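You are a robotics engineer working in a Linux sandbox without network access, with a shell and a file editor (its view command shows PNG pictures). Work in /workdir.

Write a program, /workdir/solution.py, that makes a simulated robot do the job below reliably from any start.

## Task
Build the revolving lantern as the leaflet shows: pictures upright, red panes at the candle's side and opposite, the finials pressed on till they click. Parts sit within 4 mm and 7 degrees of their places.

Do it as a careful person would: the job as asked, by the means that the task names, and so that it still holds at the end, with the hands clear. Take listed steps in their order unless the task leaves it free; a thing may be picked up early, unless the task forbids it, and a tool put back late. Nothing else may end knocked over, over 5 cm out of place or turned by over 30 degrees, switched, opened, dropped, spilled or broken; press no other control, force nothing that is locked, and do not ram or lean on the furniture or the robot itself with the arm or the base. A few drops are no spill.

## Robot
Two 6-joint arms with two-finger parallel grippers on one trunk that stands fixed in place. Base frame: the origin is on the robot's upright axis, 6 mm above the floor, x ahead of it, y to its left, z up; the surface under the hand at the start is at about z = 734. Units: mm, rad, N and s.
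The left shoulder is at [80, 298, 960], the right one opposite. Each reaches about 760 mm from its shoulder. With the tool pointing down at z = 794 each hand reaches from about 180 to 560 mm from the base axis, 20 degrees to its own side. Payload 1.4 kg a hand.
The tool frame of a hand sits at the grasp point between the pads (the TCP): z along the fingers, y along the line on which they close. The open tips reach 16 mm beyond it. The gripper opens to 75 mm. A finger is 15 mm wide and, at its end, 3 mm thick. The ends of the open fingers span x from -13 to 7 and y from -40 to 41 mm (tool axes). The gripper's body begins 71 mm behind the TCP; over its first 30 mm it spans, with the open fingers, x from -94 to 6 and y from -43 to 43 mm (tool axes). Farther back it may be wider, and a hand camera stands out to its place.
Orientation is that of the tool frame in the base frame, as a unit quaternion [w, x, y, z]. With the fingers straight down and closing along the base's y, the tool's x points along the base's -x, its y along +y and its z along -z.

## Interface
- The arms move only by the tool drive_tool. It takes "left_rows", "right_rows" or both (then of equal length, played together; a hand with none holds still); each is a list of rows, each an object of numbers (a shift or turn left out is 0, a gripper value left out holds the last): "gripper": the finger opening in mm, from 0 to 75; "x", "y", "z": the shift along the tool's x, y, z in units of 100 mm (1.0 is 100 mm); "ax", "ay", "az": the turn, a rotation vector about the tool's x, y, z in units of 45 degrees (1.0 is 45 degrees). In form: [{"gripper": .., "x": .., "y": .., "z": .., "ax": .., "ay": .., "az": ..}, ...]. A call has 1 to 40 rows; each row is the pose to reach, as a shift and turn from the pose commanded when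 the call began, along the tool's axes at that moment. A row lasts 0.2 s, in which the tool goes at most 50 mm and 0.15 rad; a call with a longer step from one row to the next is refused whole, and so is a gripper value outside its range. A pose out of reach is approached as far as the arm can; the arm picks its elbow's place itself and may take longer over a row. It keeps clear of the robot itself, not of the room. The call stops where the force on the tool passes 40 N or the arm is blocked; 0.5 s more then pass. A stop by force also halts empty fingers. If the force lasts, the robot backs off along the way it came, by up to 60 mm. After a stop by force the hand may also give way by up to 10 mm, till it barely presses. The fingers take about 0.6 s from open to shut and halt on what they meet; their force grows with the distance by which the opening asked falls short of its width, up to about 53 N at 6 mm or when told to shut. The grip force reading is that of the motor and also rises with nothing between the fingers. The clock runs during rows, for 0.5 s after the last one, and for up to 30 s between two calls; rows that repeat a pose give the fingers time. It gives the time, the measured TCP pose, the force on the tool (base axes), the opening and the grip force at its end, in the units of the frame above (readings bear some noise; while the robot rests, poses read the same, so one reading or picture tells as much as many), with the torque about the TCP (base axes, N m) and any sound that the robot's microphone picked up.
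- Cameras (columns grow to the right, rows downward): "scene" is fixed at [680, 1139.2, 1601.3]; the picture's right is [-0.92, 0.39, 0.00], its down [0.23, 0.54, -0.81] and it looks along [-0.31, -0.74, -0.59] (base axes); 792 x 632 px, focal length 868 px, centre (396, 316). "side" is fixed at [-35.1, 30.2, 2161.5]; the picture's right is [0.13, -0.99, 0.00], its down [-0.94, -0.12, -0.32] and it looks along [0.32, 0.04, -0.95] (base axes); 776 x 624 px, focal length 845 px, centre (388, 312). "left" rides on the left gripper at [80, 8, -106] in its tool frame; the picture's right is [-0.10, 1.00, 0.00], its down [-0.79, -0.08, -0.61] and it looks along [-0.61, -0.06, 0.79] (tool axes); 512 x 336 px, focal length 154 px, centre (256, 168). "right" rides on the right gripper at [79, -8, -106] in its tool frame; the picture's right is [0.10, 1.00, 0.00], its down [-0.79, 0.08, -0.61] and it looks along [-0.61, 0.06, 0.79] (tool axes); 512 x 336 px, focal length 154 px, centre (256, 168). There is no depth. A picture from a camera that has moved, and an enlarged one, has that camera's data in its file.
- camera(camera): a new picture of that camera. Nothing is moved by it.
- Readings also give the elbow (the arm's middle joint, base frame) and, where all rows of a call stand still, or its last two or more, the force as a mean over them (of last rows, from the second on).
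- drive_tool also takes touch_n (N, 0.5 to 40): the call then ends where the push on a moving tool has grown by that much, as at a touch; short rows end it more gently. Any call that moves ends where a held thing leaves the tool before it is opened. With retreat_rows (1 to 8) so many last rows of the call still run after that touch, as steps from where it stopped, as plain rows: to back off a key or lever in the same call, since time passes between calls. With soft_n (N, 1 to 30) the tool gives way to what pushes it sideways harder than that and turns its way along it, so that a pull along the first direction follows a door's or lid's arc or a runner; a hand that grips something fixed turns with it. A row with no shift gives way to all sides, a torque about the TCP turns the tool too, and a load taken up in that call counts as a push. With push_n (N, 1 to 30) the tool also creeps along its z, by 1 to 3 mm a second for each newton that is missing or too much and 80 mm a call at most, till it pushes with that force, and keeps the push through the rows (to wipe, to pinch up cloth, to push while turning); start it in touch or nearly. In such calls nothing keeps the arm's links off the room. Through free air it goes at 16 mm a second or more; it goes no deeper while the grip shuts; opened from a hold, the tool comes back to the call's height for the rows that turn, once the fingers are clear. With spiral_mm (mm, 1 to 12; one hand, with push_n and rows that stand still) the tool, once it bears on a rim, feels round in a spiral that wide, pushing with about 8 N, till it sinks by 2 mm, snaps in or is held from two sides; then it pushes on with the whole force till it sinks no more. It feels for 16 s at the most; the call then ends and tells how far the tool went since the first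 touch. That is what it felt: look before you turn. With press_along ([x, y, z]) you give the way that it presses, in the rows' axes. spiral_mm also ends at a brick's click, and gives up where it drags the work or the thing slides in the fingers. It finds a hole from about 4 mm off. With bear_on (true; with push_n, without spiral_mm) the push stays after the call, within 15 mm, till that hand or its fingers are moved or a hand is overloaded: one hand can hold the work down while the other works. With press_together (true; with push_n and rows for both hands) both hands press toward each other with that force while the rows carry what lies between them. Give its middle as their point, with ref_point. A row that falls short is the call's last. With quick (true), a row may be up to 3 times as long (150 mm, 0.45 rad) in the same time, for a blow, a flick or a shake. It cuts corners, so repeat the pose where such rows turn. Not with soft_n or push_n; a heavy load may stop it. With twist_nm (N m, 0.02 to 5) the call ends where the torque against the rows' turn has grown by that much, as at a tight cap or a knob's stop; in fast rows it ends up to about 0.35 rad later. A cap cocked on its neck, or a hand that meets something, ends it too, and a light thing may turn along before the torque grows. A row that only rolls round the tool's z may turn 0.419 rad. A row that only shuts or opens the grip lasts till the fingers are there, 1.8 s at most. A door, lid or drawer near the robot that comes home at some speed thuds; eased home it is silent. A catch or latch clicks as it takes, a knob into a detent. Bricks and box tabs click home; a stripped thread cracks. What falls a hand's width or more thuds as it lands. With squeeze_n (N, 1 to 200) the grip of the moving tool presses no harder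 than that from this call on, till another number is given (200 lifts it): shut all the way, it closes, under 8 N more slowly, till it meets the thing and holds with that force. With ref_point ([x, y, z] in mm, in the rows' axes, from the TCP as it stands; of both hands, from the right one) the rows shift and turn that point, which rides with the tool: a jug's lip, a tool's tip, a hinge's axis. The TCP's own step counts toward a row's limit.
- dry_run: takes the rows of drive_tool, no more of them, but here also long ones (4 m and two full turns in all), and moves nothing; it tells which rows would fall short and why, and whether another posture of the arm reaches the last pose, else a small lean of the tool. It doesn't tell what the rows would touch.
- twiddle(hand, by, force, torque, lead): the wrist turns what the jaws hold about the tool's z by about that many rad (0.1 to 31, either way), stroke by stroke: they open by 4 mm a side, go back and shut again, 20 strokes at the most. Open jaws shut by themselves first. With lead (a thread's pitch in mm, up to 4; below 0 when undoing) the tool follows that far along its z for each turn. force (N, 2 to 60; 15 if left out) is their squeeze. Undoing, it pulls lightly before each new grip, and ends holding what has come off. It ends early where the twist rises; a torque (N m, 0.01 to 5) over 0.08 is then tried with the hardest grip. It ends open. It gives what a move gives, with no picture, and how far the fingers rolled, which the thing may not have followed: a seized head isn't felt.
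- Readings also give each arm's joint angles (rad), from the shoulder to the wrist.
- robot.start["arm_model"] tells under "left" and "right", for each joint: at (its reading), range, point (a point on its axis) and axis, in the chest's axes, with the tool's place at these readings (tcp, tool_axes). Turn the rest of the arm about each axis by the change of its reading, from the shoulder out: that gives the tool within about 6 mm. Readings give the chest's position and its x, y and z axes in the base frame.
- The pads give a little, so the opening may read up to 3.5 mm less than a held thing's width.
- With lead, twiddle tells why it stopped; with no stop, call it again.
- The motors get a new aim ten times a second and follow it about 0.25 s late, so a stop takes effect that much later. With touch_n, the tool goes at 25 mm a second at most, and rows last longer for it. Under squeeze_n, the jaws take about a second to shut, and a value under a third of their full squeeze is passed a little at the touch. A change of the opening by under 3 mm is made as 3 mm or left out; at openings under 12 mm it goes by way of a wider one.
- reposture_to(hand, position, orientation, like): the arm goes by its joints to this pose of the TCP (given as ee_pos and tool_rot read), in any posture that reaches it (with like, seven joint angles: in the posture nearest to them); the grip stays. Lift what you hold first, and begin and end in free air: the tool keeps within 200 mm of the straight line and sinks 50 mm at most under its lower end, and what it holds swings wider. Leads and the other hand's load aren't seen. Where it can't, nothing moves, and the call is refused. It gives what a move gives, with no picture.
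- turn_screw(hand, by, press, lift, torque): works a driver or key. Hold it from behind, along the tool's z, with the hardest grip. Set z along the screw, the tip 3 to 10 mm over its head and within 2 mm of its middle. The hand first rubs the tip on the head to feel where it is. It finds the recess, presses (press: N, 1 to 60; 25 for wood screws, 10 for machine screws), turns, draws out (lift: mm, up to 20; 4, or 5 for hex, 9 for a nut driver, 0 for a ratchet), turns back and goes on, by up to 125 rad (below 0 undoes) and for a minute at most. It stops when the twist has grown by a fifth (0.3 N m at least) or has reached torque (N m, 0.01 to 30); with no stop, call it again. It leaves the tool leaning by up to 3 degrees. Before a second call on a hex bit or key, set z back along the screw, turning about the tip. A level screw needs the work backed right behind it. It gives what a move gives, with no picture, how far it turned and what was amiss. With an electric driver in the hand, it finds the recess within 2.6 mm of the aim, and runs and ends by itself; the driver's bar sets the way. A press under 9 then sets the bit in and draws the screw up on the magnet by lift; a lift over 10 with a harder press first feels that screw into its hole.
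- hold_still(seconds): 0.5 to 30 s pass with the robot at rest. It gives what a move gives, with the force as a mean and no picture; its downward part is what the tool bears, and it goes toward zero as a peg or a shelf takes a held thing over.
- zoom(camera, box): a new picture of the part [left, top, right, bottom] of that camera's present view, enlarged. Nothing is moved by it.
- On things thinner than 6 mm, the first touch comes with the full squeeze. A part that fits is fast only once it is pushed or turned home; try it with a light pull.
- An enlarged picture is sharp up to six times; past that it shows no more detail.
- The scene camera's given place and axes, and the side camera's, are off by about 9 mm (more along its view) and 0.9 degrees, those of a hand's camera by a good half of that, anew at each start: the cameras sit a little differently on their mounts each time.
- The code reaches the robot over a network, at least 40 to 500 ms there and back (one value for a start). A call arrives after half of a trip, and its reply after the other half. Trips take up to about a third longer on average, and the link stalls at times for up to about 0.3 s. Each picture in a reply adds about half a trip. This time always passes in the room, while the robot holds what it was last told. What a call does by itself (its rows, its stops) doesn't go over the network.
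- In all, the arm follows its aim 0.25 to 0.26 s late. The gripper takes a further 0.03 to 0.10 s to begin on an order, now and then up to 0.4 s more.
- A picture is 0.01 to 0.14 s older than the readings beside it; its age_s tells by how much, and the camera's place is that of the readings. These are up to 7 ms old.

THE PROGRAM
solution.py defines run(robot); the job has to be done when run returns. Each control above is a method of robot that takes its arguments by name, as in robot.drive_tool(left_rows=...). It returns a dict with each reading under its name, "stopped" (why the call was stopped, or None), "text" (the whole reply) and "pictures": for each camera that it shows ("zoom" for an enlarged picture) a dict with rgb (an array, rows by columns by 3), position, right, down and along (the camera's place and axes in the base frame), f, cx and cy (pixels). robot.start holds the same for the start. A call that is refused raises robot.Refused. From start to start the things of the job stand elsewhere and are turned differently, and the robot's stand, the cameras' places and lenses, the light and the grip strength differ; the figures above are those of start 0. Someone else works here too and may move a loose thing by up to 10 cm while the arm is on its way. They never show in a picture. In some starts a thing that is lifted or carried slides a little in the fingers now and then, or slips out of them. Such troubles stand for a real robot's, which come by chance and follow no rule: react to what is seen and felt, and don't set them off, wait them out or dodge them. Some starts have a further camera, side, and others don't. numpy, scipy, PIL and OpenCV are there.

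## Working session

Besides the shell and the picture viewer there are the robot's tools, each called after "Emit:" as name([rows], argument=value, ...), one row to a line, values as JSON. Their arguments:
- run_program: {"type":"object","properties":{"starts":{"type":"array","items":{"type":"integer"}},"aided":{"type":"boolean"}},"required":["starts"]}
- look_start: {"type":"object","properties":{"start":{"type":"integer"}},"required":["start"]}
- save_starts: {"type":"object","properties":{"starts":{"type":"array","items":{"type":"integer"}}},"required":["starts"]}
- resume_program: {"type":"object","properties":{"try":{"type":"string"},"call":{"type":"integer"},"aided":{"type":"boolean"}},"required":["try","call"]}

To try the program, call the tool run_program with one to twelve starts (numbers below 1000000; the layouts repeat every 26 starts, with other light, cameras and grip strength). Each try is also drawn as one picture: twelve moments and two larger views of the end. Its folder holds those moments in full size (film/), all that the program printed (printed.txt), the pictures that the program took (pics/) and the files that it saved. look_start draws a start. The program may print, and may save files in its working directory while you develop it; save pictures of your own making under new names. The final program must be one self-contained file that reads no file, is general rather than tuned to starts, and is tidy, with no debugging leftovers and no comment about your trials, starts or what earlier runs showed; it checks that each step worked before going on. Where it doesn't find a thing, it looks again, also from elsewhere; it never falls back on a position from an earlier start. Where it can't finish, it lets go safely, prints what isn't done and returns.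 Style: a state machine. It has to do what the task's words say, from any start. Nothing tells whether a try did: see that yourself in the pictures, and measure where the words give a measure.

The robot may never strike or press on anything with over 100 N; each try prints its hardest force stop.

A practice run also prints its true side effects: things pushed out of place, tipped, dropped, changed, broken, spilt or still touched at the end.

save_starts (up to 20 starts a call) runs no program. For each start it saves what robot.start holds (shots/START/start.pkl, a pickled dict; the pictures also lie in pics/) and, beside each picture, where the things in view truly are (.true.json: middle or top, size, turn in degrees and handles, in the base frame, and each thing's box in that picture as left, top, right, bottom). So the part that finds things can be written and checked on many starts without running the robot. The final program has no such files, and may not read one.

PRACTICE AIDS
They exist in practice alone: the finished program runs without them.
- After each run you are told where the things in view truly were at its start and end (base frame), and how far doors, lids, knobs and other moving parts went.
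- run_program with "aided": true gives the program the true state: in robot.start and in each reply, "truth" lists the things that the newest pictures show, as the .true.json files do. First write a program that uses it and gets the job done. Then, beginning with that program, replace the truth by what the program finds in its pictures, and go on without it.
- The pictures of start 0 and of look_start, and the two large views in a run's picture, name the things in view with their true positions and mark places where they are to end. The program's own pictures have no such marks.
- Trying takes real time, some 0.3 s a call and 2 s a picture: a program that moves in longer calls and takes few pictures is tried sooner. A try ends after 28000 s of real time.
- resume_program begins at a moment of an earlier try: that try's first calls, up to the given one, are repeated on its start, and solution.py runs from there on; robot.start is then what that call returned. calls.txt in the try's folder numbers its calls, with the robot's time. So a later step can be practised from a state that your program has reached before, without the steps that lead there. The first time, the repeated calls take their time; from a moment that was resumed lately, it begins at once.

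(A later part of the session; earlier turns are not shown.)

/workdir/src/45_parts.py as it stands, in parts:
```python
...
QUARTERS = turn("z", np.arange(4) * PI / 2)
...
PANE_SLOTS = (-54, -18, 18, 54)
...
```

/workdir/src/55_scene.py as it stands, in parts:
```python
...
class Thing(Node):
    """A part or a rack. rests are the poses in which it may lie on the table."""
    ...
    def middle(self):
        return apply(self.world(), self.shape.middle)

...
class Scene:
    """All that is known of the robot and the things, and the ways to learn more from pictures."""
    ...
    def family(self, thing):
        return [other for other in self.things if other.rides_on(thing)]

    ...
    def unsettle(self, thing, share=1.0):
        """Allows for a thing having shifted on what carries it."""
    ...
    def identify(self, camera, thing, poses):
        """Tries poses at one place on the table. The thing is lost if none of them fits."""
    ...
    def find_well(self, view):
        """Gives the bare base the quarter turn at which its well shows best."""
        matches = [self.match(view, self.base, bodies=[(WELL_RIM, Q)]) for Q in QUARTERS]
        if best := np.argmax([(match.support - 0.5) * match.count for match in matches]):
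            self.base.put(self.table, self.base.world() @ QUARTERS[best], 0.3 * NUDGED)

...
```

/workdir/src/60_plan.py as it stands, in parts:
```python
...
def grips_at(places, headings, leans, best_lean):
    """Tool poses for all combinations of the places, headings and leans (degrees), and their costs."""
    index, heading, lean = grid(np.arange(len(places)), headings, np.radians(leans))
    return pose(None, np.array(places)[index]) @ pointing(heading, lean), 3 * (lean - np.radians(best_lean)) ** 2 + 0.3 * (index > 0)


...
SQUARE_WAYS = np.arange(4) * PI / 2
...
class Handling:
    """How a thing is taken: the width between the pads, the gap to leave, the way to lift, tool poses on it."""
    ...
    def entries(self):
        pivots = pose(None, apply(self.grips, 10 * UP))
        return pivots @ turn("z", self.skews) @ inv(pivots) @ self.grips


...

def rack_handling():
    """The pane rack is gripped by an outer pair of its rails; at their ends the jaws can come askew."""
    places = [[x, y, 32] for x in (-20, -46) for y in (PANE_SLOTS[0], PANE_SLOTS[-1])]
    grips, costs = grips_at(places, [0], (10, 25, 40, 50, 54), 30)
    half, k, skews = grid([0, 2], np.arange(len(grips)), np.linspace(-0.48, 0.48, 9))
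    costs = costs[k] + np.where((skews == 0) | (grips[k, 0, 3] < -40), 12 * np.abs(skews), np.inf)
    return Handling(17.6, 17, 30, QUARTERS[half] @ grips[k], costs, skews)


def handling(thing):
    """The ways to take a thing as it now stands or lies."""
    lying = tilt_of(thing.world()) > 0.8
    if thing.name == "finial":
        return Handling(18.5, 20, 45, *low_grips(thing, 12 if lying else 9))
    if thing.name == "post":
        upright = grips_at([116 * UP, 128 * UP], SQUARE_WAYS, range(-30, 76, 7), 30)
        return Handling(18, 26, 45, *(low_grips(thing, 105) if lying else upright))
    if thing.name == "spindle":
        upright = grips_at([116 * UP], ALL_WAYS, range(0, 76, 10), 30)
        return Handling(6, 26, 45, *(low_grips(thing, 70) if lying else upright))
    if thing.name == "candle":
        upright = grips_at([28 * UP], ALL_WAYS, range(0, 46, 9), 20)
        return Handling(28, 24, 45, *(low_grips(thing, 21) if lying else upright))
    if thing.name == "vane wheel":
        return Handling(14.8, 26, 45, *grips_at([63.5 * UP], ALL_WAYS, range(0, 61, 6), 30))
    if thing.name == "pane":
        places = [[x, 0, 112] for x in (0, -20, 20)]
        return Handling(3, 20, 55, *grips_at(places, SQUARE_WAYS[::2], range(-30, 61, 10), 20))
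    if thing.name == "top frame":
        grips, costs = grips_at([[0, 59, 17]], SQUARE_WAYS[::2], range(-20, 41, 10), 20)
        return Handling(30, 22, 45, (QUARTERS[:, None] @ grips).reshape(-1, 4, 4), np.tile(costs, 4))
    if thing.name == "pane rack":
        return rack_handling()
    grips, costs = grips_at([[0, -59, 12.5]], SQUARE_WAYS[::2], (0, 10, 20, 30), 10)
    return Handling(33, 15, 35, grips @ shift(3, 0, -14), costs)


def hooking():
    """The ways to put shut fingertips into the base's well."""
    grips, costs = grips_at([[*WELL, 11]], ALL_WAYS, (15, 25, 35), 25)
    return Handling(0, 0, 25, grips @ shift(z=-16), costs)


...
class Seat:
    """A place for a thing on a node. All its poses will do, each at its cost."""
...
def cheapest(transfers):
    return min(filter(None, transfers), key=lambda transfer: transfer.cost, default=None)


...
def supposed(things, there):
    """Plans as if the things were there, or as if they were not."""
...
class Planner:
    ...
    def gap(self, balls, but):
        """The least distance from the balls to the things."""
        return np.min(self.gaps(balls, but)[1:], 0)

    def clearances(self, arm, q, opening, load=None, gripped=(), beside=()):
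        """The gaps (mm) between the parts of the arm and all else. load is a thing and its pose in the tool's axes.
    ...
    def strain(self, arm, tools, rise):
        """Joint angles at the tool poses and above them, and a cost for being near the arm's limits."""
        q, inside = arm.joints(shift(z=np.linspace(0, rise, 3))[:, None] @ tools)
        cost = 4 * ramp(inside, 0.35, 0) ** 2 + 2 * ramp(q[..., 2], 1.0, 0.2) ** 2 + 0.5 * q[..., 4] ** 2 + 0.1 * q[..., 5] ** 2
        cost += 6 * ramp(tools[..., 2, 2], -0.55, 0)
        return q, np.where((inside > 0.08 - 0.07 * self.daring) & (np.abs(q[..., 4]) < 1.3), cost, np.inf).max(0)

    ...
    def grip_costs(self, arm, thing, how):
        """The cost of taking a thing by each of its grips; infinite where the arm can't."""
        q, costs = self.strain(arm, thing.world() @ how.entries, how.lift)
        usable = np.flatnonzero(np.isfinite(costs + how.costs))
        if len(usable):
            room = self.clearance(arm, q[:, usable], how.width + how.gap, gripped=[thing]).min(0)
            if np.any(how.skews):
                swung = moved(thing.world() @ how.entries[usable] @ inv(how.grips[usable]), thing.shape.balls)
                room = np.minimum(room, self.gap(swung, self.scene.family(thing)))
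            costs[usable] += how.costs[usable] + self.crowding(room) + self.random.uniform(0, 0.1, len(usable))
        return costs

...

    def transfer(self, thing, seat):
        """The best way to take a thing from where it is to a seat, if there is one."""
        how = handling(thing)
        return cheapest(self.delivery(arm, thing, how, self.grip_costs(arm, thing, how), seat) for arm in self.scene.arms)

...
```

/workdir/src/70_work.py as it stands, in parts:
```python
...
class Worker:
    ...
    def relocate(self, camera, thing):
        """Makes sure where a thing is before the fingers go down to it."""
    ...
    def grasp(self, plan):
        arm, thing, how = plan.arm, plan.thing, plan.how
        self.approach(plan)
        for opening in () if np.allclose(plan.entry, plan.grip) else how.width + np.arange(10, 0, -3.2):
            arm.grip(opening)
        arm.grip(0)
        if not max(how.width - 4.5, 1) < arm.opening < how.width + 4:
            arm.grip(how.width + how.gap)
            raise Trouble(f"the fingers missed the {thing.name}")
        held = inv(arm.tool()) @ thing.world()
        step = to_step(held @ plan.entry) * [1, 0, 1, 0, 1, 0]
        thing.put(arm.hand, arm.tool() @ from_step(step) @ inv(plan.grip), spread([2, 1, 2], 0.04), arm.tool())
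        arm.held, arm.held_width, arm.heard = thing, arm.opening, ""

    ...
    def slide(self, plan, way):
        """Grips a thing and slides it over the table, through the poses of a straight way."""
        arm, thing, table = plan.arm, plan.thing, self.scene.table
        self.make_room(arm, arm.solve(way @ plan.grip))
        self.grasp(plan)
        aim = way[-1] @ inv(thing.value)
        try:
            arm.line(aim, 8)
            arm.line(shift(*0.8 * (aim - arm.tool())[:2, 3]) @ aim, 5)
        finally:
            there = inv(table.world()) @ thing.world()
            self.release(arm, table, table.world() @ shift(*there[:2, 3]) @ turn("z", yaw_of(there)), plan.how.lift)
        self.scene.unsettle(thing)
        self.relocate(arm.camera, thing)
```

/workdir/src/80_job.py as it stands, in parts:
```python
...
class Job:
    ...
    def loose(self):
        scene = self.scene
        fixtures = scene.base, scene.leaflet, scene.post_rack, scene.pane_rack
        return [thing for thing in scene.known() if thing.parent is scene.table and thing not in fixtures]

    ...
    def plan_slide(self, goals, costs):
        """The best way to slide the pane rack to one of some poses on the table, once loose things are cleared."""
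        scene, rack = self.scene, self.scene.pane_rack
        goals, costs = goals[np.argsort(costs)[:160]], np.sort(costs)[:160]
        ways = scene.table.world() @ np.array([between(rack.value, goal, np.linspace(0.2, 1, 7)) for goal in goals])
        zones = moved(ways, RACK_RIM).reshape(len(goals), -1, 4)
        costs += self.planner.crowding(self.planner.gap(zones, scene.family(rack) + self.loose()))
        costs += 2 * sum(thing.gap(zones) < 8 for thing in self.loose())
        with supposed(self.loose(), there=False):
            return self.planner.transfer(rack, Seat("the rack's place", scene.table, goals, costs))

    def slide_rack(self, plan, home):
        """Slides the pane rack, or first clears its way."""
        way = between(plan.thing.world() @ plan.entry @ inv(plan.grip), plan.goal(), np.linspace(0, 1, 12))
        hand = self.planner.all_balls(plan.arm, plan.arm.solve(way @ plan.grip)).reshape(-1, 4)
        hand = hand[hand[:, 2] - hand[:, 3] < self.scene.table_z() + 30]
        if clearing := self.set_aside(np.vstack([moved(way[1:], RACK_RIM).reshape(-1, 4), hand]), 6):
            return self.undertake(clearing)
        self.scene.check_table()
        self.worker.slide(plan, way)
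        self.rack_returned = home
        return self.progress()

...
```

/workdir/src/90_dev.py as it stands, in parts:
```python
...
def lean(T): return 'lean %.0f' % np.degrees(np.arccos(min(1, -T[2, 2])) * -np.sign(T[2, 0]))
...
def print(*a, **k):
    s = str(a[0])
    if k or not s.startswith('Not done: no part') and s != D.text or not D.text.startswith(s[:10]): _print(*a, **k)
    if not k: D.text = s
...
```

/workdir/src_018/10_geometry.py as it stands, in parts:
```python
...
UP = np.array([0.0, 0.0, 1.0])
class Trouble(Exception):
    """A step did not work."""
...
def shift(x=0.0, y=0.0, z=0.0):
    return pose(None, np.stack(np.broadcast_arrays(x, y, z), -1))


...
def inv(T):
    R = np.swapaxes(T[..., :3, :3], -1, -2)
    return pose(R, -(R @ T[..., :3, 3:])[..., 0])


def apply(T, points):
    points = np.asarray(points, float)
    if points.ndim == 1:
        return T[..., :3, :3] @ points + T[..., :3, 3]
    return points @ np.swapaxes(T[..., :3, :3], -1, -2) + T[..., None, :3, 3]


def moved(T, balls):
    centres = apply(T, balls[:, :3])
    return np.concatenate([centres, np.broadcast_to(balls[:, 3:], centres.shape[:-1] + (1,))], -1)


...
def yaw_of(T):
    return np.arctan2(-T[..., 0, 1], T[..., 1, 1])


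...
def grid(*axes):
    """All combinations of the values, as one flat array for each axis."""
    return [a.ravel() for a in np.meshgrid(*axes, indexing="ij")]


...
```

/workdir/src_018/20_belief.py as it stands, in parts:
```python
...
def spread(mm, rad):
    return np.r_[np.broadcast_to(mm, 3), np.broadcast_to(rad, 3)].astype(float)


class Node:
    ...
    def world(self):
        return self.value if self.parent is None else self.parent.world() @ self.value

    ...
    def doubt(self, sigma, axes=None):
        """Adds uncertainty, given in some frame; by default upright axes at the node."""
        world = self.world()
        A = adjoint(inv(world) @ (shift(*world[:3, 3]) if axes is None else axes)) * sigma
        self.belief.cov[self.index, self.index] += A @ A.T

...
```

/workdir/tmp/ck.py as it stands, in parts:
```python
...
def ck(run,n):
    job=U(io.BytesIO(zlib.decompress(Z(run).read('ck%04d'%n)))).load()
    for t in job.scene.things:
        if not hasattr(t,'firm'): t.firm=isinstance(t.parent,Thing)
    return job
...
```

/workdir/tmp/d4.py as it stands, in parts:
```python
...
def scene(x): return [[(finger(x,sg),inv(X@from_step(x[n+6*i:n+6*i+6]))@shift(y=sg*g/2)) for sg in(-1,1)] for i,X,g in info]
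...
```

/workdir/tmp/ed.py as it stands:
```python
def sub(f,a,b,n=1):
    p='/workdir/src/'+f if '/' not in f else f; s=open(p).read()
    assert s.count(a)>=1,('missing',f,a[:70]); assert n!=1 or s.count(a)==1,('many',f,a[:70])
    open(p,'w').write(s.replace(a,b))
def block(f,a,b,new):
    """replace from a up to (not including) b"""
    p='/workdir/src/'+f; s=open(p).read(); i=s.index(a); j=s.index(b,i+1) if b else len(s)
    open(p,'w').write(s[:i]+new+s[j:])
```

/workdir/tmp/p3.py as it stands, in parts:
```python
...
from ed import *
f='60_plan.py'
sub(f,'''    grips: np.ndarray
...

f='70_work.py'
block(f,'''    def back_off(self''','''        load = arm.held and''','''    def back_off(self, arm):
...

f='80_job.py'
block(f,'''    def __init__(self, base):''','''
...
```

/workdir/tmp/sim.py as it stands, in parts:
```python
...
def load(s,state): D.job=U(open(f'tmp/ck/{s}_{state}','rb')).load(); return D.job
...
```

```bash
cd /workdir && export OMP_NUM_THREADS=1; python3 - <<'E'
import sys; sys.path+=['tmp']
from ed import *
f='60_plan.py'
sub(f,'''        usable = np.flatnonzero(np.isfinite(costs + how.costs))
''','''        costs += how.costs
        usable = np.flatnonzero(np.isfinite(costs))
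''')
sub(f,'costs[usable] += how.costs[usable] + self.crowding','costs[usable] += self.crowding')
E
(python3 tmp/sim.py 5 6 17 > tmp/o1.txt 2>&1 & python3 tmp/sim.py 20 24 25 > tmp/o2.txt 2>&1; wait); cat tmp/o1.txt tmp/o2.txt; grep -h "GRASP pane rack" tmp/sim{5,6,17,20,24,25}.txt
```

```text
5 t=393 cpu=54 fiL4 FAIL {"the pane rack can't be drawn nearer"}
6 t=398 cpu=57 fiR7 FAIL {"the pane rack can't be drawn nearer"}
17 t=396 cpu=60 fiL6 FAIL {"the pane rack can't be drawn nearer"}
20 t=1006 cpu=55 fiR4 fiR4 fiL5 paL15 RACKL4 RACKL1 toL0 fiR1 fiR0 fiL1 fiL0 fiL1 fiR0 fiR6 fiL1 fiR0  {"the pane rack can't be drawn nearer"}
24 t=919 cpu=49 paR10 toL5 RACKL2 RACKL0 toR0 fiR1 fiR0 fiR2 fiL0 fiR2 fiL0 fiR4 fiR1 fiL0  {"the pane rack can't be drawn nearer"}
25 t=413 cpu=59 HOL0 FAIL {"the pane rack can't be drawn nearer"}
GRASP pane rack left [639.8 408.2 757.6] lean 40 skew 0.00 cost 4.0
GRASP pane rack left [575.5 417.9 757.6] lean 40 skew 0.00 cost 1.2
GRASP pane rack left [583.8 176.  747.6] lean 25 skew 0.00 cost 2.9
GRASP pane rack left [528.9 210.8 747.6] lean 25 skew 0.00 cost 0.9
```

```bash
cd /workdir && export OMP_NUM_THREADS=1; cat > tmp/q3.py <<'E'
import sys; A=sys.argv[1:]; sys.argv=sys.argv[:1]
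exec(open('tmp/sim.py').read())
for s in map(int,A):
    job=load(s,'PULL_RACK'); S=job.scene; Pl=job.planner; arm=S.arms[0]; t=S.pane_rack; how=handling(t)
    q,c=Pl.strain(arm,t.world()@how.entries,how.lift); ok=np.flatnonzero(np.isfinite(c+how.costs))
    print(s,t.middle(),'yaw',np.degrees(yaw_of(t.world())).round(),len(ok))
    names=lambda but:['table']+[x.name for x in S.things if x.solid and x not in but]
    N=['b:'+n for n in names([])]+['self']+['f:'+n for n in names([t])]+['guard']
    for k in ok[np.argsort((c+how.costs)[ok])][:7]:
        g=np.array(Pl.clearances(arm,q[:,k],how.width+how.gap,gripped=[t])).min(1)
        sw=Pl.gap(moved(t.world()@how.entries[k]@inv(how.grips[k]),t.shape.balls),S.family(t)+job.loose())
        print('  ',how.grips[k,:2,3],lean(t.world()@how.grips[k]),'skew %.2f strain %.1f'%(how.skews[k],c[k]),[(N[i],round(g[i])) for i in np.argsort(g)[:3]],'swung %.0f'%sw,q[0,k,[2,4]])
E
python3 tmp/q3.py 5 17 20 24
```

```text
5 [658.5 365.5 747.6] yaw -74.0 15
   [-46. -54.] lean 40 skew 0.24 strain 0.9 [('f:pane', -12), ('b:pane', -9), ('b:pane', -1)] swung 141 [0.7 0.7]
17 [737.  235.  753.6] yaw -91.0 0
20 [639.8 408.2 757.6] yaw -100.0 41
   [ 46. -54.] lean 40 skew 0.00 strain 0.6 [('f:pane', -12), ('b:pane', -9), ('b:finial', 26)] swung 131 [ 0.8 -0.7]
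24 [583.8 176.  747.6] yaw -110.0 61
   [ 20. -54.] lean 25 skew 0.00 strain 0.4 [('b:pane', -14), ('f:pane', -12), ('f:table', 28)] swung 31 [ 0.9 -0.4]
```

```bash
cd /workdir && export OMP_NUM_THREADS=1; sed -i 's/ print(/ _print(/' tmp/q3.py; python3 tmp/q3.py 5 20 24; grep -h "GRASP pane rack" runs/018*/log.txt
```

```text
5 [658.5 365.5 747.6] yaw -74.0 15
   [-46. -54.] lean 40 skew 0.24 strain 0.9 [('f:pane', -12), ('b:pane', -9), ('b:pane', -1)] swung 141 [0.7 0.7]
   [-46. -54.] lean 50 skew 0.24 strain 0.8 [('f:pane', -12), ('b:pane', 3), ('b:pane', 8)] swung 141 [0.7 0.9]
   [-46. -54.] lean 40 skew 0.12 strain 2.6 [('f:pane', -12), ('b:pane', -9), ('b:pane', -5)] swung 137 [0.4 0.7]
   [-46. -54.] lean 50 skew 0.12 strain 2.4 [('f:pane', -12), ('b:pane', 3), ('b:pane', 5)] swung 137 [0.4 0.9]
   [-46. -54.] lean 54 skew 0.24 strain 0.8 [('f:pane', -10), ('b:pane', 7), ('b:table', 11)] swung 141 [0.8 0.9]
   [-46. -54.] lean 54 skew 0.12 strain 2.5 [('f:pane', -11), ('b:pane', 7), ('b:pane', 10)] swung 137 [0.4 0.9]
   [-46. -54.] lean 40 skew 0.36 strain 0.5 [('f:pane', -12), ('b:pane', -10), ('b:pane', 2)] swung 141 [0.8 0.7]
20 [639.8 408.2 757.6] yaw -100.0 41
   [ 46. -54.] lean 40 skew 0.00 strain 0.6 [('f:pane', -12), ('b:pane', -9), ('b:finial', 26)] swung 131 [ 0.8 -0.7]
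   [ 20. -54.] lean 40 skew 0.00 strain 0.6 [('b:pane', -14), ('f:pane', -12), ('b:pane', 29)] swung 131 [ 0.8 -0.7]
   [ 46. -54.] lean 25 skew 0.00 strain 0.8 [('b:pane', -14), ('f:pane', -12), ('f:table', 28)] swung 131 [ 0.6 -0.4]
   [ 20. -54.] lean 50 skew 0.00 strain 0.7 [('b:pane', -14), ('f:pane', -12), ('b:finial', 10)] swung 131 [ 0.8 -0.9]
   [ 20. -54.] lean 25 skew 0.00 strain 1.0 [('b:pane', -14), ('f:pane', -12), ('f:table', 28)] swung 131 [ 0.6 -0.4]
   [ 46. -54.] lean 50 skew 0.00 strain 0.7 [('f:pane', -12), ('b:finial', 1), ('b:pane', 3)] swung 131 [ 0.8 -0.9]
   [ 20. -54.] lean 54 skew 0.00 strain 0.7 [('f:pane', -12), ('b:pane', -11), ('b:finial', 4)] swung 131 [ 0.9 -0.9]
24 [583.8 176.  747.6] yaw -110.0 61
   [ 20. -54.] lean 25 skew 0.00 strain 0.4 [('b:pane', -14), ('f:pane', -12), ('f:table', 28)] swung 31 [ 0.9 -0.4]
   [ 46. -54.] lean 25 skew 0.00 strain 0.4 [('b:pane', -14), ('f:pane', -12), ('f:table', 28)] swung 31 [ 0.9 -0.4]
   [-20. -54.] lean 10 skew 0.00 strain 0.4 [('b:pane', -14), ('f:pane', -12), ('f:table', 28)] swung 31 [0.9 0.2]
   [ 20. -54.] lean 10 skew 0.00 strain 0.3 [('b:pane', -14), ('f:pane', -12), ('f:table', 28)] swung 31 [ 0.9 -0.2]
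   [ 46. -54.] lean 10 skew 0.00 strain 0.3 [('b:pane', -14), ('f:pane', -12), ('f:table', 28)] swung 31 [ 0.9 -0.2]
   [ 20. -54.] lean 40 skew 0.00 strain 0.6 [('b:pane', -14), ('f:pane', -12), ('b:pane', 29)] swung 31 [ 0.9 -0.7]
   [ 46. -54.] lean 40 skew 0.00 strain 0.7 [('f:pane', -12), ('b:pane', -9), ('b:post', 24)] swung 31 [ 0.8 -0.7]
470 GRASP pane rack left [479.7 463.6 764. ] lean 25 cost 1.7
516 GRASP pane rack left [466.9 441.2 764.1] lean 25 cost 0.7
449 GRASP pane rack left [559.1 363.6 761.2] lean 25 cost 2.1
497 GRASP pane rack left [539.6 324.2 761.1] lean 25 cost 0.8
521 GRASP pane rack left [469.1 459.1 761.1] lean 25 cost 2.3
581 GRASP pane rack left [445.3 456.9 761.1] lean 25 cost 0.7
```

```bash
cd /workdir && export OMP_NUM_THREADS=1; python3 - <<'E'
import sys; sys.path+=['tmp']
from ed import *
f='60_plan.py'
block(f,'def rack_handling():','def handling(thing):','')
sub(f,'''        return rack_handling()
''','''        places = [[x, y, 32] for x in (-20, -46) for y in (PANE_SLOTS[0], PANE_SLOTS[-1])]
        grips, costs = grips_at(places, [0], (10, 25, 40, 50, 54), 30)
        return Handling(17.6, 17, 30, (QUARTERS[::2, None] @ grips).reshape(-1, 4, 4), np.tile(costs, 2))
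''')
sub(f,'''def hooking():''','''def towing(pane):
    """The ways to take the pane rack by a pane in it, while its rails can't be gripped."""
    grips, costs = grips_at([[x, 0, 112] for x in (0, -30, 30)], SQUARE_WAYS[::2], range(0, 71, 14), 30)
    k, skews = grid(np.arange(len(grips)), np.linspace(-0.48, 0.48, 9))
    upright = shift(*apply(pane.value, 110 * UP) - 110 * UP)
    return Handling(3, 28, 36, upright @ grips[k], costs[k] + 12 * np.abs(skews), skews)


def hooking():''')
sub(f,'''    def transfer(self, thing, seat):''','''    def transfer(self, thing, seat, how=None):''')
sub(f,'''        how = handling(thing)
        return cheapest(''','''        how = how or handling(thing)
        return cheapest(''')
f='80_job.py'
block(f,'''        with supposed(self.loose(), there=False):
            return self.planner.transfer(rack''','''    def slide_rack''','''        sideways = np.abs((inv(rack.value) @ goals)[:, 0, 3] - (inv(goals) @ rack.value)[:, 0, 3]) / 2
        choices = [(handling(rack), costs)] + [(towing(pane), costs + sideways / 3) for pane in scene.family(rack)[1:]]
        with supposed(self.loose(), there=False):
            plans = (self.planner.transfer(rack, Seat("the rack's place", scene.table, goals, cost), how) for how, cost in choices)
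            return next(plans) or cheapest(plans)

''')
f='70_work.py'
sub(f,'''        self.scene.unsettle(thing)
        self.relocate(arm.camera, thing)''','''        for part in self.scene.family(thing)[1:]:
            part.doubt(spread([6, 0.5, 0], [0.03, 0, 0]), part.world())
        if not self.scene.identify(arm.camera, thing, thing.world() @ shift(x=[0, -15, 15])):
            raise Trouble(f"the {thing.name} is not where it was slid to")''')
E
(python3 tmp/sim.py 5 6 17 > tmp/o1.txt 2>&1 & python3 tmp/sim.py 20 24 25 > tmp/o2.txt 2>&1; wait); cat tmp/o1.txt tmp/o2.txt; grep -h "GRASP pane rack" tmp/sim{5,6,17,20,24,25}.txt;  bash tmp/tr.sh 018_start13 "GRASP pane rack" 0 14
```

```text
5 t=969 cpu=54 fiL4 toL3 RACKL13 RACKL2 toL0 fiR1 fiR0 fiL1 fiL0 fiL5 fiL1 fiR0 fiR4 fiL1 fiR0  
6 t=936 cpu=45 fiR7 toL3 RACKL13 paL3 RACKL2 toL0 fiR1 fiR0 fiR1 fiL0 fiR3 fiL0 fiR3 fiL1 fiL0  
17 t=974 cpu=72 fiL6 toL4 RACKL27 RACKL11 toR0 fiR1 fiR0 fiL1 fiL0 fiR3 fiR1 fiR0 fiR4 fiL1 fiL0  {"the pane rack can't be drawn nearer"}
20 t=983 cpu=51 fiR4 fiR4 fiL5 RACKL11 paL3 RACKL1 toL0 fiR1 fiR0 fiL1 fiL0 fiL1 fiL0 fiR4 fiR1 fiR0  {'the left arm has no free way'}
24 t=920 cpu=46 toL4 RACKR7 RACKL0 toR0 fiR1 fiR0 fiR2 fiL0 fiR2 fiL0 fiR4 fiR1 fiL0  
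25 t=983 cpu=51 HOL0 toL1 RACKL19 paL3 RACKL4 toL0 fiR1 fiR0 fiL4 fiL0 fiL1 fiR0 fiR8 fiR1 fiR0  {'the left arm has no free way'}
GRASP pane rack left [658.5 365.5 747.6] lean 56 skew 0.12 cost 13.2
GRASP pane rack left [527.5 303.4 747.6] lean 40 cost 2.1
GRASP pane rack left [662.  259.5 749.6] lean 56 skew -0.12 cost 13.2
GRASP pane rack left [565.3 300.4 749.6] lean 40 cost 2.2
GRASP pane rack left [737.  235.  753.6] lean 70 skew 0.48 cost 27.9
GRASP pane rack left [518.3 182.  753.6] lean 54 cost 11.3
GRASP pane rack left [639.8 408.2 757.6] lean 56 skew -0.12 cost 11.2
GRASP pane rack left [617.6 419.8 757.6] lean 25 cost 1.2
GRASP pane rack right [583.8 176.  747.6] lean 56 skew 0.00 cost 7.2
GRASP pane rack left [512.  221.6 747.6] lean 25 cost 0.9
GRASP pane rack left [676.  363.5 762.6] lean 56 skew -0.36 cost 19.2
GRASP pane rack left [573.8 387.6 762.6] lean 40 cost 4.5
449 GRASP pane rack left [559.1 363.6 761.2] lean 25 cost 2.1
450 glide l 2 [501. 351. 807.] off 11
451 l rack:94/2/2.6
452 stroke [-1.7 -0.6 11.6|1 3 3] F [-0.3 0. -0.2]
453 stroke [-1.1 1.1 2.3|5 1 2] F [ 0.3 -0.5 1.1]
454 stroke [-0.9 0.6 -1.9|2 7 2] F [-0.9 -0.3 1.1]
455 stroke [0.1 0.2 0.1|0 1 -1] F [1. 0.3 1.4]
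456 grip 0 F [-0.7 -0.3 0.7]
457 line F [2.3 0.4 1.1]
458 line F [-0.7 0.6 1.5]
460 grip 33 F [1.5 0.2 0.1]
461 line F [-0.8 0.1 -0.3]
462 l rack:90/4/1.3
462 == FIT_PANE t=687 cpu=107
464 GRASP pane left [583.3 289.6 814.5] lean 40 cost 1.0
```

```bash
cd /workdir && export OMP_NUM_THREADS=1; grep -B3 -A3 "no free way" tmp/sim20.txt | cut -c1-120; grep -c "drawn nearer" tmp/sim17.txt; sed -i 's/how=handling(t)/how=towing(min(S.family(t)[1:],key=lambda p:p.middle()[0]))/' tmp/q3.py; python3 tmp/q3.py 17
```

```text
  line   F [0. 0. 0.] open 17.5
== CARRY t=773 cpu=33
  glide r 1 [ 295.  -33. 1167.] off 0 open 75.0
TROUBLE the left arm has no free way
  glide r 1 [ 122. -577. 1061.] off 0 open 75.0
  glide l 2 [388.  74. 950.] off 0 open 17.5
  glide r 1 [ 295.  -33. 1167.] off 0 open 75.0
6
17 [737.  235.  753.6] yaw -91.0 3
   [  0.  -57.5] lean 70 skew 0.48 strain 3.4 [('f:pane', -5), ('f:pane', 15), ('b:pane', 25)] swung 57 [0.7 1.1]
   [ 30.  -57.5] lean 70 skew 0.48 strain 3.1 [('f:pane', -5), ('b:pane', 13), ('f:pane', 15)] swung 60 [0.7 1. ]
   [-30.  -57.5] lean 70 skew 0.48 strain 3.8 [('f:pane', 1), ('f:pane', 15), ('b:pane', 49)] swung 58 [0.6 1.1]
```

```bash
cd /workdir && export OMP_NUM_THREADS=1; python3 - <<'E'
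import sys; sys.path+=['tmp']
from ed import *
f='60_plan.py'
sub(f,'[[x, 0, 112] for x in (0, -30, 30)], SQUARE_WAYS[::2], range(0, 71, 14), 30)','[[0, 0, 112], [-42, 0, 104], [42, 0, 104]], SQUARE_WAYS[::2], range(0, 71, 14), 30)')
sub(f,'np.linspace(-0.48, 0.48, 9)','np.linspace(-0.72, 0.72, 13)')
E
(python3 tmp/sim.py 17 5 > tmp/o1.txt 2>&1 & python3 tmp/sim.py 25 6 > tmp/o2.txt 2>&1; wait); cat tmp/o1.txt tmp/o2.txt; grep -h "GRASP pane rack" tmp/sim{5,6,17,25}.txt; python3 tmp/q3.py 17
```

```text
17 t=971 cpu=48 fiL6 toL4 RACKL21 RACKL11 toR0 fiR1 fiR0 fiL1 fiL0 fiR4 fiR1 fiL0 fiR4 fiL1 fiR0  
5 t=954 cpu=51 fiL4 toL3 RACKL13 RACKL2 toL0 fiR1 fiR0 fiL1 fiL0 fiL5 fiL1 fiL0 fiR4 fiL1 fiL0  
25 t=992 cpu=61 HOL0 toL1 RACKL17 paL3 RACKL4 toL0 fiR1 fiR0 fiL4 fiL0 fiL2 fiR0 fiR8 fiR1 fiL0  {'the left arm has no free way', 'the right arm has no free way'}
6 t=927 cpu=46 fiR7 toL3 RACKL14 paL3 RACKL2 toL0 fiR1 fiR0 fiR1 fiL0 fiR3 fiR0 fiR3 fiL1 fiL0  
GRASP pane rack left [658.5 365.5 747.6] lean 42 skew 0.24 cost 13.5
GRASP pane rack left [509.4 294.8 747.6] lean 40 cost 2.0
GRASP pane rack left [662.  259.5 749.6] lean 56 skew -0.12 cost 14.1
GRASP pane rack left [565.3 300.4 749.6] lean 40 cost 2.1
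GRASP pane rack left [737.  235.  753.6] lean 56 skew 0.72 cost 21.6
GRASP pane rack left [518.3 182.  753.6] lean 54 cost 11.3
GRASP pane rack left [676.  363.5 762.6] lean 56 skew -0.36 cost 17.6
GRASP pane rack left [573.8 387.6 762.6] lean 40 cost 4.5
17 [737.  235.  753.6] yaw -91.0 23
   [ 42.  -57.5] lean 56 skew 0.60 strain 1.0 [('f:pane', -6), ('f:pane', 14), ('b:pane', 23)] swung 60 [0.6 0.8]
   [  0.  -57.5] lean 56 skew 0.60 strain 1.5 [('f:pane', -3), ('f:pane', 15), ('b:pane', 34)] swung 58 [0.6 0.8]
   [  0.  -57.5] lean 56 skew 0.72 strain 0.6 [('f:pane', -5), ('f:pane', 16), ('b:pane', 36)] swung 60 [0.8 0.7]
   [ 42.  -57.5] lean 56 skew 0.72 strain 0.4 [('f:pane', -5), ('f:pane', 15), ('b:pane', 27)] swung 59 [0.8 0.7]
   [-42.  -57.5] lean 56 skew 0.72 strain 0.8 [('f:pane', 3), ('f:pane', 15), ('b:pane', 54)] swung 72 [0.7 0.8]
   [-42.  -57.5] lean 56 skew -0.72 strain 1.0 [('f:pane', -5), ('f:pane', 15), ('b:pane', 27)] swung 6 [ 0.6 -0.8]
   [ 42.  -57.5] lean 70 skew 0.48 strain 3.1 [('f:pane', -7), ('b:pane', 6), ('f:pane', 14)] swung 61 [0.8 1. ]
```

```bash
cd /workdir && export OMP_NUM_THREADS=1; python3 - <<'E'
import sys; sys.path+=['tmp']
from ed import *
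sub('60_plan.py','Handling(3, 28, 36,','Handling(3, 36, 40,')
sub('70_work.py','np.arange(10, 0, -3.2)','np.arange(24, 0, -3.4)')
E
python3 tmp/sim.py 17; ./build.py dev
```

```text
17 t=975 cpu=48 fiL6 toL4 RACKL19 RACKL11 toR0 fiR1 fiR0 fiL1 fiL0 fiR4 fiR1 fiL0 fiR4 fiL1 fiR0  
2726 lines
```

Emit:
run_program(starts=[17,20,5,3,13,16,9,25], aided=true)

```text
start 17: the program ran to its end; ended at 1544 s after 819 calls; force stops 0; side effects: none; picture: runs/019_start17/film.png
truly, at the start (base frame, mm): lantern base middle [488.0, 76.0, 748.0], turned -34.0 degrees; lantern post middle [570.0, -207.0, 827.0], turned -114.0 degrees; lantern post middle [548.0, -257.0, 827.0], turned -114.0 degrees; lantern post middle [526.0, -307.0, 827.0], turned -114.0 degrees; lantern post middle [504.0, -358.0, 827.0], turned -114.0 degrees; lantern pane middle [681.0, 236.0, 807.0], turned -91.0 degrees; lantern pane middle [717.0, 235.0, 807.0], turned -91.0 degrees; lantern pane middle [757.0, 235.0, 807.0], turned -91.0 degrees; lantern pane middle [793.0, 234.0, 807.0], turned -91.0 degrees; battery candle middle [467.0, -451.0, 761.0], turned 113.0 degrees; spindle middle [592.0, -156.0, 815.0], turned -114.0 degrees; vane wheel middle [430.0, -122.0, 771.0], turned 53.0 degrees; top frame middle [513.0, 337.0, 743.0], turned 14.0 degrees; finial middle [308.0, -89.0, 748.0], turned 58.0 degrees; finial middle [325.0, -216.0, 748.0], turned 46.0 degrees; finial middle [269.0, -227.0, 748.0], turned 25.0 degrees
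truly, at the end (base frame, mm): lantern base middle [361.0, 21.0, 748.0], turned -91.0 degrees; lantern post middle [304.0, -34.0, 825.0], turned 0.0 degrees; lantern post middle [416.0, -35.0, 825.0], turned 178.0 degrees; lantern post middle [417.0, 77.0, 825.0], turned -90.0 degrees; lantern post middle [305.0, 78.0, 825.0], turned -1.0 degrees; lantern pane middle [416.0, 21.0, 819.0], turned -90.0 degrees; lantern pane middle [360.0, -34.0, 819.0], turned 0.0 degrees; lantern pane middle [305.0, 23.0, 819.0], turned -90.0 degrees; lantern pane middle [361.0, 77.0, 819.0], turned 0.0 degrees; vane wheel middle [360.0, 22.0, 839.0], turned 113.0 degrees; top frame middle [361.0, 22.0, 888.0], turned 0.0 degrees; finial middle [417.0, 77.0, 907.0], turned 32.0 degrees; finial middle [417.0, -35.0, 906.0], turned -77.0 degrees; finial middle [269.0, -227.0, 748.0], turned 25.0 degrees; finial middle [269.0, -388.0, 748.0], turned -91.0 degrees
LET_GO: the candle did not stay at a free spot
CARRY: no longer in its place: top frame
PICK: the finial is not where it was
PRESS_FINIAL: the finial on peg 1 does not click
Not done: the finial on peg 1 has not clicked.
calls 819 t 1543.4

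start 20: the program ran to its end; ended at 1419 s after 733 calls; force stops 0; side effects: none; picture: runs/019_start20/film.png
truly, at the start (base frame, mm): lantern base middle [421.0, 71.0, 752.0], turned 85.0 degrees; lantern post middle [494.0, -150.0, 831.0], turned -94.0 degrees; lantern post middle [490.0, -205.0, 831.0], turned -94.0 degrees; lantern post middle [487.0, -260.0, 831.0], turned -94.0 degrees; lantern post middle [483.0, -315.0, 831.0], turned -94.0 degrees; lantern pane middle [585.0, 418.0, 811.0], turned -100.0 degrees; lantern pane middle [620.0, 412.0, 811.0], turned -100.0 degrees; lantern pane middle [659.0, 405.0, 811.0], turned -100.0 degrees; lantern pane middle [695.0, 398.0, 811.0], turned -100.0 degrees; battery candle middle [393.0, -298.0, 765.0], turned 65.0 degrees; spindle middle [497.0, -95.0, 819.0], turned -94.0 degrees; vane wheel middle [283.0, 173.0, 775.0], turned 114.0 degrees; top frame middle [399.0, 338.0, 747.0], turned -10.0 degrees; finial middle [253.0, -4.0, 752.0], turned 83.0 degrees; finial middle [396.0, -54.0, 752.0], turned 131.0 degrees; finial middle [305.0, -105.0, 752.0], turned 81.0 degrees
truly, at the end (base frame, mm): lantern base middle [331.0, 9.0, 752.0], turned 180.0 degrees; lantern post middle [275.0, -47.0, 829.0], turned -1.0 degrees; lantern post middle [275.0, 66.0, 829.0], turned -90.0 degrees; lantern post middle [387.0, -48.0, 829.0], turned -91.0 degrees; lantern post middle [388.0, 65.0, 829.0], turned 0.0 degrees; lantern pane middle [331.0, -48.0, 823.0], turned 180.0 degrees; lantern pane middle [388.0, 8.0, 823.0], turned 90.0 degrees; lantern pane middle [331.0, 66.0, 823.0], turned 179.0 degrees; lantern pane middle [275.0, 9.0, 823.0], turned 90.0 degrees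; battery candle middle [332.0, 38.0, 770.0], turned 125.0 degrees; spindle middle [331.0, 10.0, 817.0], turned -45.0 degrees; vane wheel middle [331.0, 10.0, 843.0], turned 132.0 degrees; top frame middle [332.0, 10.0, 892.0], turned -90.0 degrees; finial middle [275.0, 66.0, 911.0], turned 176.0 degrees; finial middle [388.0, 65.0, 911.0], turned 56.0 degrees; finial middle [387.0, -48.0, 911.0], turned 97.0 degrees
PICK: no longer in its place: pane rack
PICK: the finial is not where it was
calls 733 t 1419.2

start 5: the program ran to its end; ended at 1328 s after 762 calls; force stops 0; side effects: none; picture: runs/019_start5/film.png
truly, at the start (base frame, mm): lantern base middle [386.0, 50.0, 742.0], turned 154.0 degrees; lantern post middle [519.0, -170.0, 820.0], turned -115.0 degrees; lantern post middle [496.0, -220.0, 820.0], turned -115.0 degrees; lantern post middle [473.0, -270.0, 820.0], turned -115.0 degrees; lantern post middle [451.0, -320.0, 820.0], turned -115.0 degrees; lantern pane middle [605.0, 350.0, 801.0], turned -74.0 degrees; lantern pane middle [639.0, 360.0, 801.0], turned -74.0 degrees; lantern pane middle [678.0, 371.0, 801.0], turned -74.0 degrees; lantern pane middle [712.0, 381.0, 801.0], turned -74.0 degrees; battery candle middle [363.0, -151.0, 755.0], turned 23.0 degrees; spindle middle [542.0, -120.0, 808.0], turned -115.0 degrees; vane wheel middle [246.0, -318.0, 765.0], turned 171.0 degrees; top frame middle [444.0, 344.0, 737.0], turned 141.0 degrees; finial middle [419.0, -97.0, 741.0], turned 35.0 degrees; finial middle [270.0, -64.0, 741.0], turned -13.0 degrees; finial middle [318.0, -85.0, 741.0], turned -170.0 degrees
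truly, at the end (base frame, mm): lantern base middle [387.0, 29.0, 742.0], turned 180.0 degrees; lantern post middle [443.0, -28.0, 818.0], turned 180.0 degrees; lantern post middle [331.0, -27.0, 818.0], turned -91.0 degrees; lantern post middle [443.0, 84.0, 818.0], turned -92.0 degrees; lantern post middle [331.0, 85.0, 818.0], turned 0.0 degrees; lantern pane middle [387.0, -28.0, 813.0], turned 0.0 degrees; lantern pane middle [443.0, 29.0, 813.0], turned -90.0 degrees; lantern pane middle [387.0, 85.0, 813.0], turned 0.0 degrees; lantern pane middle [331.0, 29.0, 813.0], turned -90.0 degrees; battery candle middle [386.0, 58.0, 760.0], turned 53.0 degrees; spindle middle [387.0, 29.0, 806.0], turned -118.0 degrees; vane wheel middle [387.0, 29.0, 833.0], turned -117.0 degrees; top frame middle [387.0, 28.0, 882.0], turned 180.0 degrees; finial middle [443.0, -28.0, 900.0], turned -92.0 degrees; finial middle [443.0, 84.0, 900.0], turned 98.0 degrees; finial middle [331.0, 85.0, 900.0], turned 86.0 degrees
PICK: the top frame is not where it was
PRESS_FINIAL: the finial on peg 3 does not click
LET_GO: the finial does not sit right at peg 1
calls 762 t 1328.1

start 3: the program ran to its end; ended at 1185 s after 740 calls; force stops 0; side effects: none; picture: runs/019_start3/film.png
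truly, at the start (base frame, mm): lantern base middle [462.0, 169.0, 745.0], turned -80.0 degrees; lantern post middle [519.0, -121.0, 824.0], turned -94.0 degrees; lantern post middle [515.0, -176.0, 824.0], turned -94.0 degrees; lantern post middle [511.0, -231.0, 824.0], turned -94.0 degrees; lantern post middle [507.0, -286.0, 824.0], turned -94.0 degrees; lantern pane middle [580.0, 408.0, 804.0], turned -118.0 degrees; lantern pane middle [611.0, 390.0, 804.0], turned -118.0 degrees; lantern pane middle [646.0, 372.0, 804.0], turned -118.0 degrees; lantern pane middle [678.0, 355.0, 804.0], turned -118.0 degrees; battery candle middle [426.0, -249.0, 758.0], turned 135.0 degrees; spindle middle [523.0, -66.0, 812.0], turned -94.0 degrees; vane wheel middle [430.0, 1.0, 768.0], turned -157.0 degrees; top frame middle [424.0, 422.0, 740.0], turned -30.0 degrees; finial middle [273.0, 3.0, 744.0], turned 167.0 degrees; finial middle [261.0, -108.0, 744.0], turned 166.0 degrees; finial middle [313.0, -115.0, 744.0], turned 42.0 degrees
truly, at the end (base frame, mm): lantern base middle [348.0, 3.0, 745.0], turned -90.0 degrees; lantern post middle [292.0, -53.0, 822.0], turned -90.0 degrees; lantern post middle [404.0, -53.0, 822.0], turned -90.0 degrees; lantern post middle [404.0, 59.0, 822.0], turned -90.0 degrees; lantern post middle [291.0, 59.0, 822.0], turned 0.0 degrees; lantern pane middle [405.0, 3.0, 816.0], turned 90.0 degrees; lantern pane middle [348.0, -53.0, 816.0], turned -180.0 degrees; lantern pane middle [292.0, 3.0, 816.0], turned 90.0 degrees; lantern pane middle [347.0, 59.0, 816.0], turned -180.0 degrees; battery candle middle [317.0, 2.0, 763.0], turned -176.0 degrees; spindle middle [348.0, 3.0, 810.0], turned -44.0 degrees; vane wheel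 middle [348.0, 2.0, 836.0], turned 118.0 degrees; top frame middle [348.0, 3.0, 885.0], turned -90.0 degrees; finial middle [292.0, -53.0, 904.0], turned -156.0 degrees; finial middle [404.0, -53.0, 904.0], turned 82.0 degrees; finial middle [404.0, 59.0, 904.0], turned 91.0 degrees
CARRY: stopped in row 15 (right hand): the held thing left the tool; the commanded pose is now the measured one
PICK: the candle is not where it was
calls 740 t 1184.9

start 13: the program ran to its end; ended at 1095 s after 666 calls; force stops 0; side effects: none; picture: runs/019_start13/film.png
truly, at the start (base frame, mm): lantern base middle [319.0, 102.0, 754.0], turned -87.0 degrees; lantern post middle [503.0, -70.0, 832.0], turned -97.0 degrees; lantern post middle [496.0, -125.0, 832.0], turned -97.0 degrees; lantern post middle [490.0, -180.0, 832.0], turned -97.0 degrees; lantern post middle [483.0, -234.0, 832.0], turned -97.0 degrees; lantern pane middle [505.0, 373.0, 813.0], turned -101.0 degrees; lantern pane middle [540.0, 366.0, 813.0], turned -101.0 degrees; lantern pane middle [579.0, 358.0, 813.0], turned -101.0 degrees; lantern pane middle [615.0, 351.0, 813.0], turned -101.0 degrees; battery candle middle [394.0, -239.0, 767.0], turned -46.0 degrees; spindle middle [509.0, -16.0, 820.0], turned -97.0 degrees; vane wheel middle [703.0, -218.0, 777.0], turned -75.0 degrees; top frame middle [384.0, 427.0, 749.0], turned 93.0 degrees; finial middle [366.0, -115.0, 753.0], turned 37.0 degrees; finial middle [305.0, -115.0, 753.0], turned -144.0 degrees; finial middle [376.0, -162.0, 753.0], turned -164.0 degrees
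truly, at the end (base frame, mm): lantern base middle [330.0, 1.0, 754.0], turned -90.0 degrees; lantern post middle [274.0, -55.0, 830.0], turned -1.0 degrees; lantern post middle [274.0, 57.0, 830.0], turned -91.0 degrees; lantern post middle [386.0, -55.0, 830.0], turned -90.0 degrees; lantern post middle [386.0, 57.0, 830.0], turned 180.0 degrees; lantern pane middle [387.0, 2.0, 825.0], turned 90.0 degrees; lantern pane middle [330.0, -55.0, 825.0], turned -180.0 degrees; lantern pane middle [275.0, 2.0, 825.0], turned 90.0 degrees; lantern pane middle [331.0, 57.0, 825.0], turned 180.0 degrees; battery candle middle [300.0, 2.0, 772.0], turned -1.0 degrees; spindle middle [330.0, 1.0, 818.0], turned -120.0 degrees; vane wheel middle [330.0, 1.0, 845.0], turned -8.0 degrees; top frame middle [330.0, 1.0, 894.0], turned 0.0 degrees; finial middle [386.0, 57.0, 912.0], turned 98.0 degrees; finial middle [274.0, -55.0, 912.0], turned 166.0 degrees; finial middle [386.0, -55.0, 912.0], turned -151.0 degrees
calls 666 t 1094.6

start 16: the program ran to its end; ended at 1025 s after 631 calls; force stops 0; side effects: none; picture: runs/019_start16/film.png
truly, at the start (base frame, mm): lantern base middle [364.0, 109.0, 751.0], turned 172.0 degrees; lantern post middle [450.0, -159.0, 830.0], turned -69.0 degrees; lantern post middle [470.0, -210.0, 830.0], turned -69.0 degrees; lantern post middle [489.0, -261.0, 830.0], turned -69.0 degrees; lantern post middle [509.0, -313.0, 830.0], turned -69.0 degrees; lantern pane middle [431.0, 403.0, 810.0], turned -97.0 degrees; lantern pane middle [466.0, 399.0, 810.0], turned -97.0 degrees; lantern pane middle [506.0, 394.0, 810.0], turned -97.0 degrees; lantern pane middle [542.0, 390.0, 810.0], turned -97.0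 degrees; battery candle middle [383.0, -332.0, 764.0], turned -178.0 degrees; spindle middle [430.0, -107.0, 818.0], turned -69.0 degrees; vane wheel middle [544.0, 69.0, 774.0], turned -9.0 degrees; top frame middle [294.0, 369.0, 746.0], turned 9.0 degrees; finial middle [351.0, -79.0, 751.0], turned -73.0 degrees; finial middle [256.0, -180.0, 751.0], turned 157.0 degrees; finial middle [266.0, -101.0, 751.0], turned 120.0 degrees
truly, at the end (base frame, mm): lantern base middle [341.0, 57.0, 751.0], turned 180.0 degrees; lantern post middle [398.0, 113.0, 828.0], turned -1.0 degrees; lantern post middle [285.0, 1.0, 828.0], turned -1.0 degrees; lantern post middle [285.0, 114.0, 828.0], turned 90.0 degrees; lantern post middle [397.0, 1.0, 828.0], turned -92.0 degrees; lantern pane middle [341.0, 1.0, 822.0], turned 180.0 degrees; lantern pane middle [398.0, 56.0, 822.0], turned 90.0 degrees; lantern pane middle [342.0, 113.0, 822.0], turned 179.0 degrees; lantern pane middle [286.0, 57.0, 822.0], turned 90.0 degrees; spindle middle [342.0, 57.0, 816.0], turned -27.0 degrees; vane wheel middle [342.0, 58.0, 842.0], turned 23.0 degrees; top frame middle [342.0, 57.0, 891.0], turned 180.0 degrees; finial middle [285.0, 1.0, 910.0], turned -144.0 degrees; finial middle [285.0, 114.0, 910.0], turned -81.0 degrees; finial middle [397.0, 1.0, 910.0], turned -78.0 degrees; finial middle [398.0, 113.0, 910.0], turned 91.0 degrees
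PICK: the finial is not where it was
calls 631 t 1024.7

start 9: the program ran to its end; ended at 1299 s after 709 calls; force stops 0; side effects: none; picture: runs/019_start9/film.png
truly, at the start (base frame, mm): lantern base middle [443.0, 178.0, 749.0], turned -96.0 degrees; lantern post middle [543.0, -37.0, 827.0], turned -80.0 degrees; lantern post middle [553.0, -91.0, 827.0], turned -80.0 degrees; lantern post middle [562.0, -145.0, 827.0], turned -80.0 degrees; lantern post middle [571.0, -199.0, 827.0], turned -80.0 degrees; lantern pane middle [394.0, 485.0, 808.0], turned -72.0 degrees; lantern pane middle [428.0, 497.0, 808.0], turned -72.0 degrees; lantern pane middle [466.0, 509.0, 808.0], turned -72.0 degrees; lantern pane middle [500.0, 520.0, 808.0], turned -72.0 degrees; battery candle middle [455.0, -80.0, 762.0], turned -41.0 degrees; spindle middle [534.0, 18.0, 815.0], turned -80.0 degrees; vane wheel middle [662.0, -99.0, 772.0], turned 159.0 degrees; top frame middle [286.0, 378.0, 744.0], turned 94.0 degrees; finial middle [336.0, -17.0, 752.0], turned -102.0 degrees; finial middle [374.0, -2.0, 748.0], turned -98.0 degrees; finial middle [383.0, -107.0, 748.0], turned -14.0 degrees
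truly, at the end (base frame, mm): lantern base middle [343.0, 11.0, 749.0], turned -90.0 degrees; lantern post middle [399.0, -46.0, 825.0], turned -90.0 degrees; lantern post middle [287.0, -45.0, 825.0], turned -89.0 degrees; lantern post middle [287.0, 67.0, 825.0], turned -1.0 degrees; lantern post middle [399.0, 66.0, 825.0], turned 1.0 degrees; lantern pane middle [399.0, 11.0, 820.0], turned 90.0 degrees; lantern pane middle [343.0, -46.0, 820.0], turned -180.0 degrees; lantern pane middle [286.0, 11.0, 820.0], turned 90.0 degrees; lantern pane middle [343.0, 66.0, 820.0], turned 180.0 degrees; battery candle middle [313.0, 11.0, 767.0], turned -39.0 degrees; spindle middle [343.0, 10.0, 813.0], turned -90.0 degrees; vane wheel middle [343.0, 10.0, 840.0], turned 68.0 degrees; top frame middle [343.0, 10.0, 889.0], turned -90.0 degrees; finial middle [399.0, 66.0, 907.0], turned -56.0 degrees; finial middle [287.0, -45.0, 907.0], turned -143.0 degrees; finial middle [287.0, 67.0, 907.0], turned 107.0 degrees
FIT_WHEEL: no vane wheel can be brought to the spindle
calls 709 t 1298.8

start 25: the program ran to its end; ended at 1426 s after 802 calls; force stops 0; side effects: none; picture: runs/019_start25/film.png
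truly, at the start (base frame, mm): lantern base middle [540.0, 88.0, 757.0], turned 101.0 degrees; lantern post middle [483.0, -125.0, 836.0], turned -92.0 degrees; lantern post middle [482.0, -180.0, 836.0], turned -92.0 degrees; lantern post middle [480.0, -235.0, 836.0], turned -92.0 degrees; lantern post middle [479.0, -290.0, 836.0], turned -92.0 degrees; lantern pane middle [620.0, 363.0, 816.0], turned -89.0 degrees; lantern pane middle [656.0, 363.0, 816.0], turned -89.0 degrees; lantern pane middle [696.0, 364.0, 816.0], turned -89.0 degrees; lantern pane middle [732.0, 364.0, 816.0], turned -89.0 degrees; battery candle middle [431.0, -359.0, 770.0], turned 167.0 degrees; spindle middle [485.0, -70.0, 824.0], turned -92.0 degrees; vane wheel middle [375.0, 126.0, 780.0], turned 43.0 degrees; top frame middle [444.0, 360.0, 752.0], turned 162.0 degrees; finial middle [371.0, -99.0, 757.0], turned 154.0 degrees; finial middle [406.0, -223.0, 757.0], turned 74.0 degrees; finial middle [357.0, -232.0, 757.0], turned -93.0 degrees
truly, at the end (base frame, mm): lantern base middle [323.0, -4.0, 757.0], turned 90.0 degrees; lantern post middle [379.0, 51.0, 834.0], turned -89.0 degrees; lantern post middle [267.0, 51.0, 834.0], turned -91.0 degrees; lantern post middle [379.0, -60.0, 834.0], turned -90.0 degrees; lantern post middle [266.0, -60.0, 834.0], turned 0.0 degrees; lantern pane middle [378.0, -5.0, 828.0], turned 90.0 degrees; lantern pane middle [323.0, -60.0, 828.0], turned -180.0 degrees; lantern pane middle [267.0, -5.0, 828.0], turned 90.0 degrees; lantern pane middle [323.0, 51.0, 828.0], turned -180.0 degrees; battery candle middle [352.0, -5.0, 775.0], turned -132.0 degrees; spindle middle [323.0, -5.0, 822.0], turned -45.0 degrees; vane wheel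 middle [323.0, -4.0, 848.0], turned -31.0 degrees; top frame middle [322.0, -4.0, 897.0], turned 90.0 degrees; finial middle [379.0, 51.0, 916.0], turned 96.0 degrees; finial middle [379.0, -60.0, 916.0], turned -63.0 degrees; finial middle [266.0, -60.0, 916.0], turned 143.0 degrees
DRAW_BASE: the base is not where it was drawn to
PICK: stopped in row 5 (left hand): the held thing left the tool; the commanded pose is now the measured one
LET_GO: the pane does not sit right at side 4
PICK: the finial is not where it was
calls 802 t 1426.0
```

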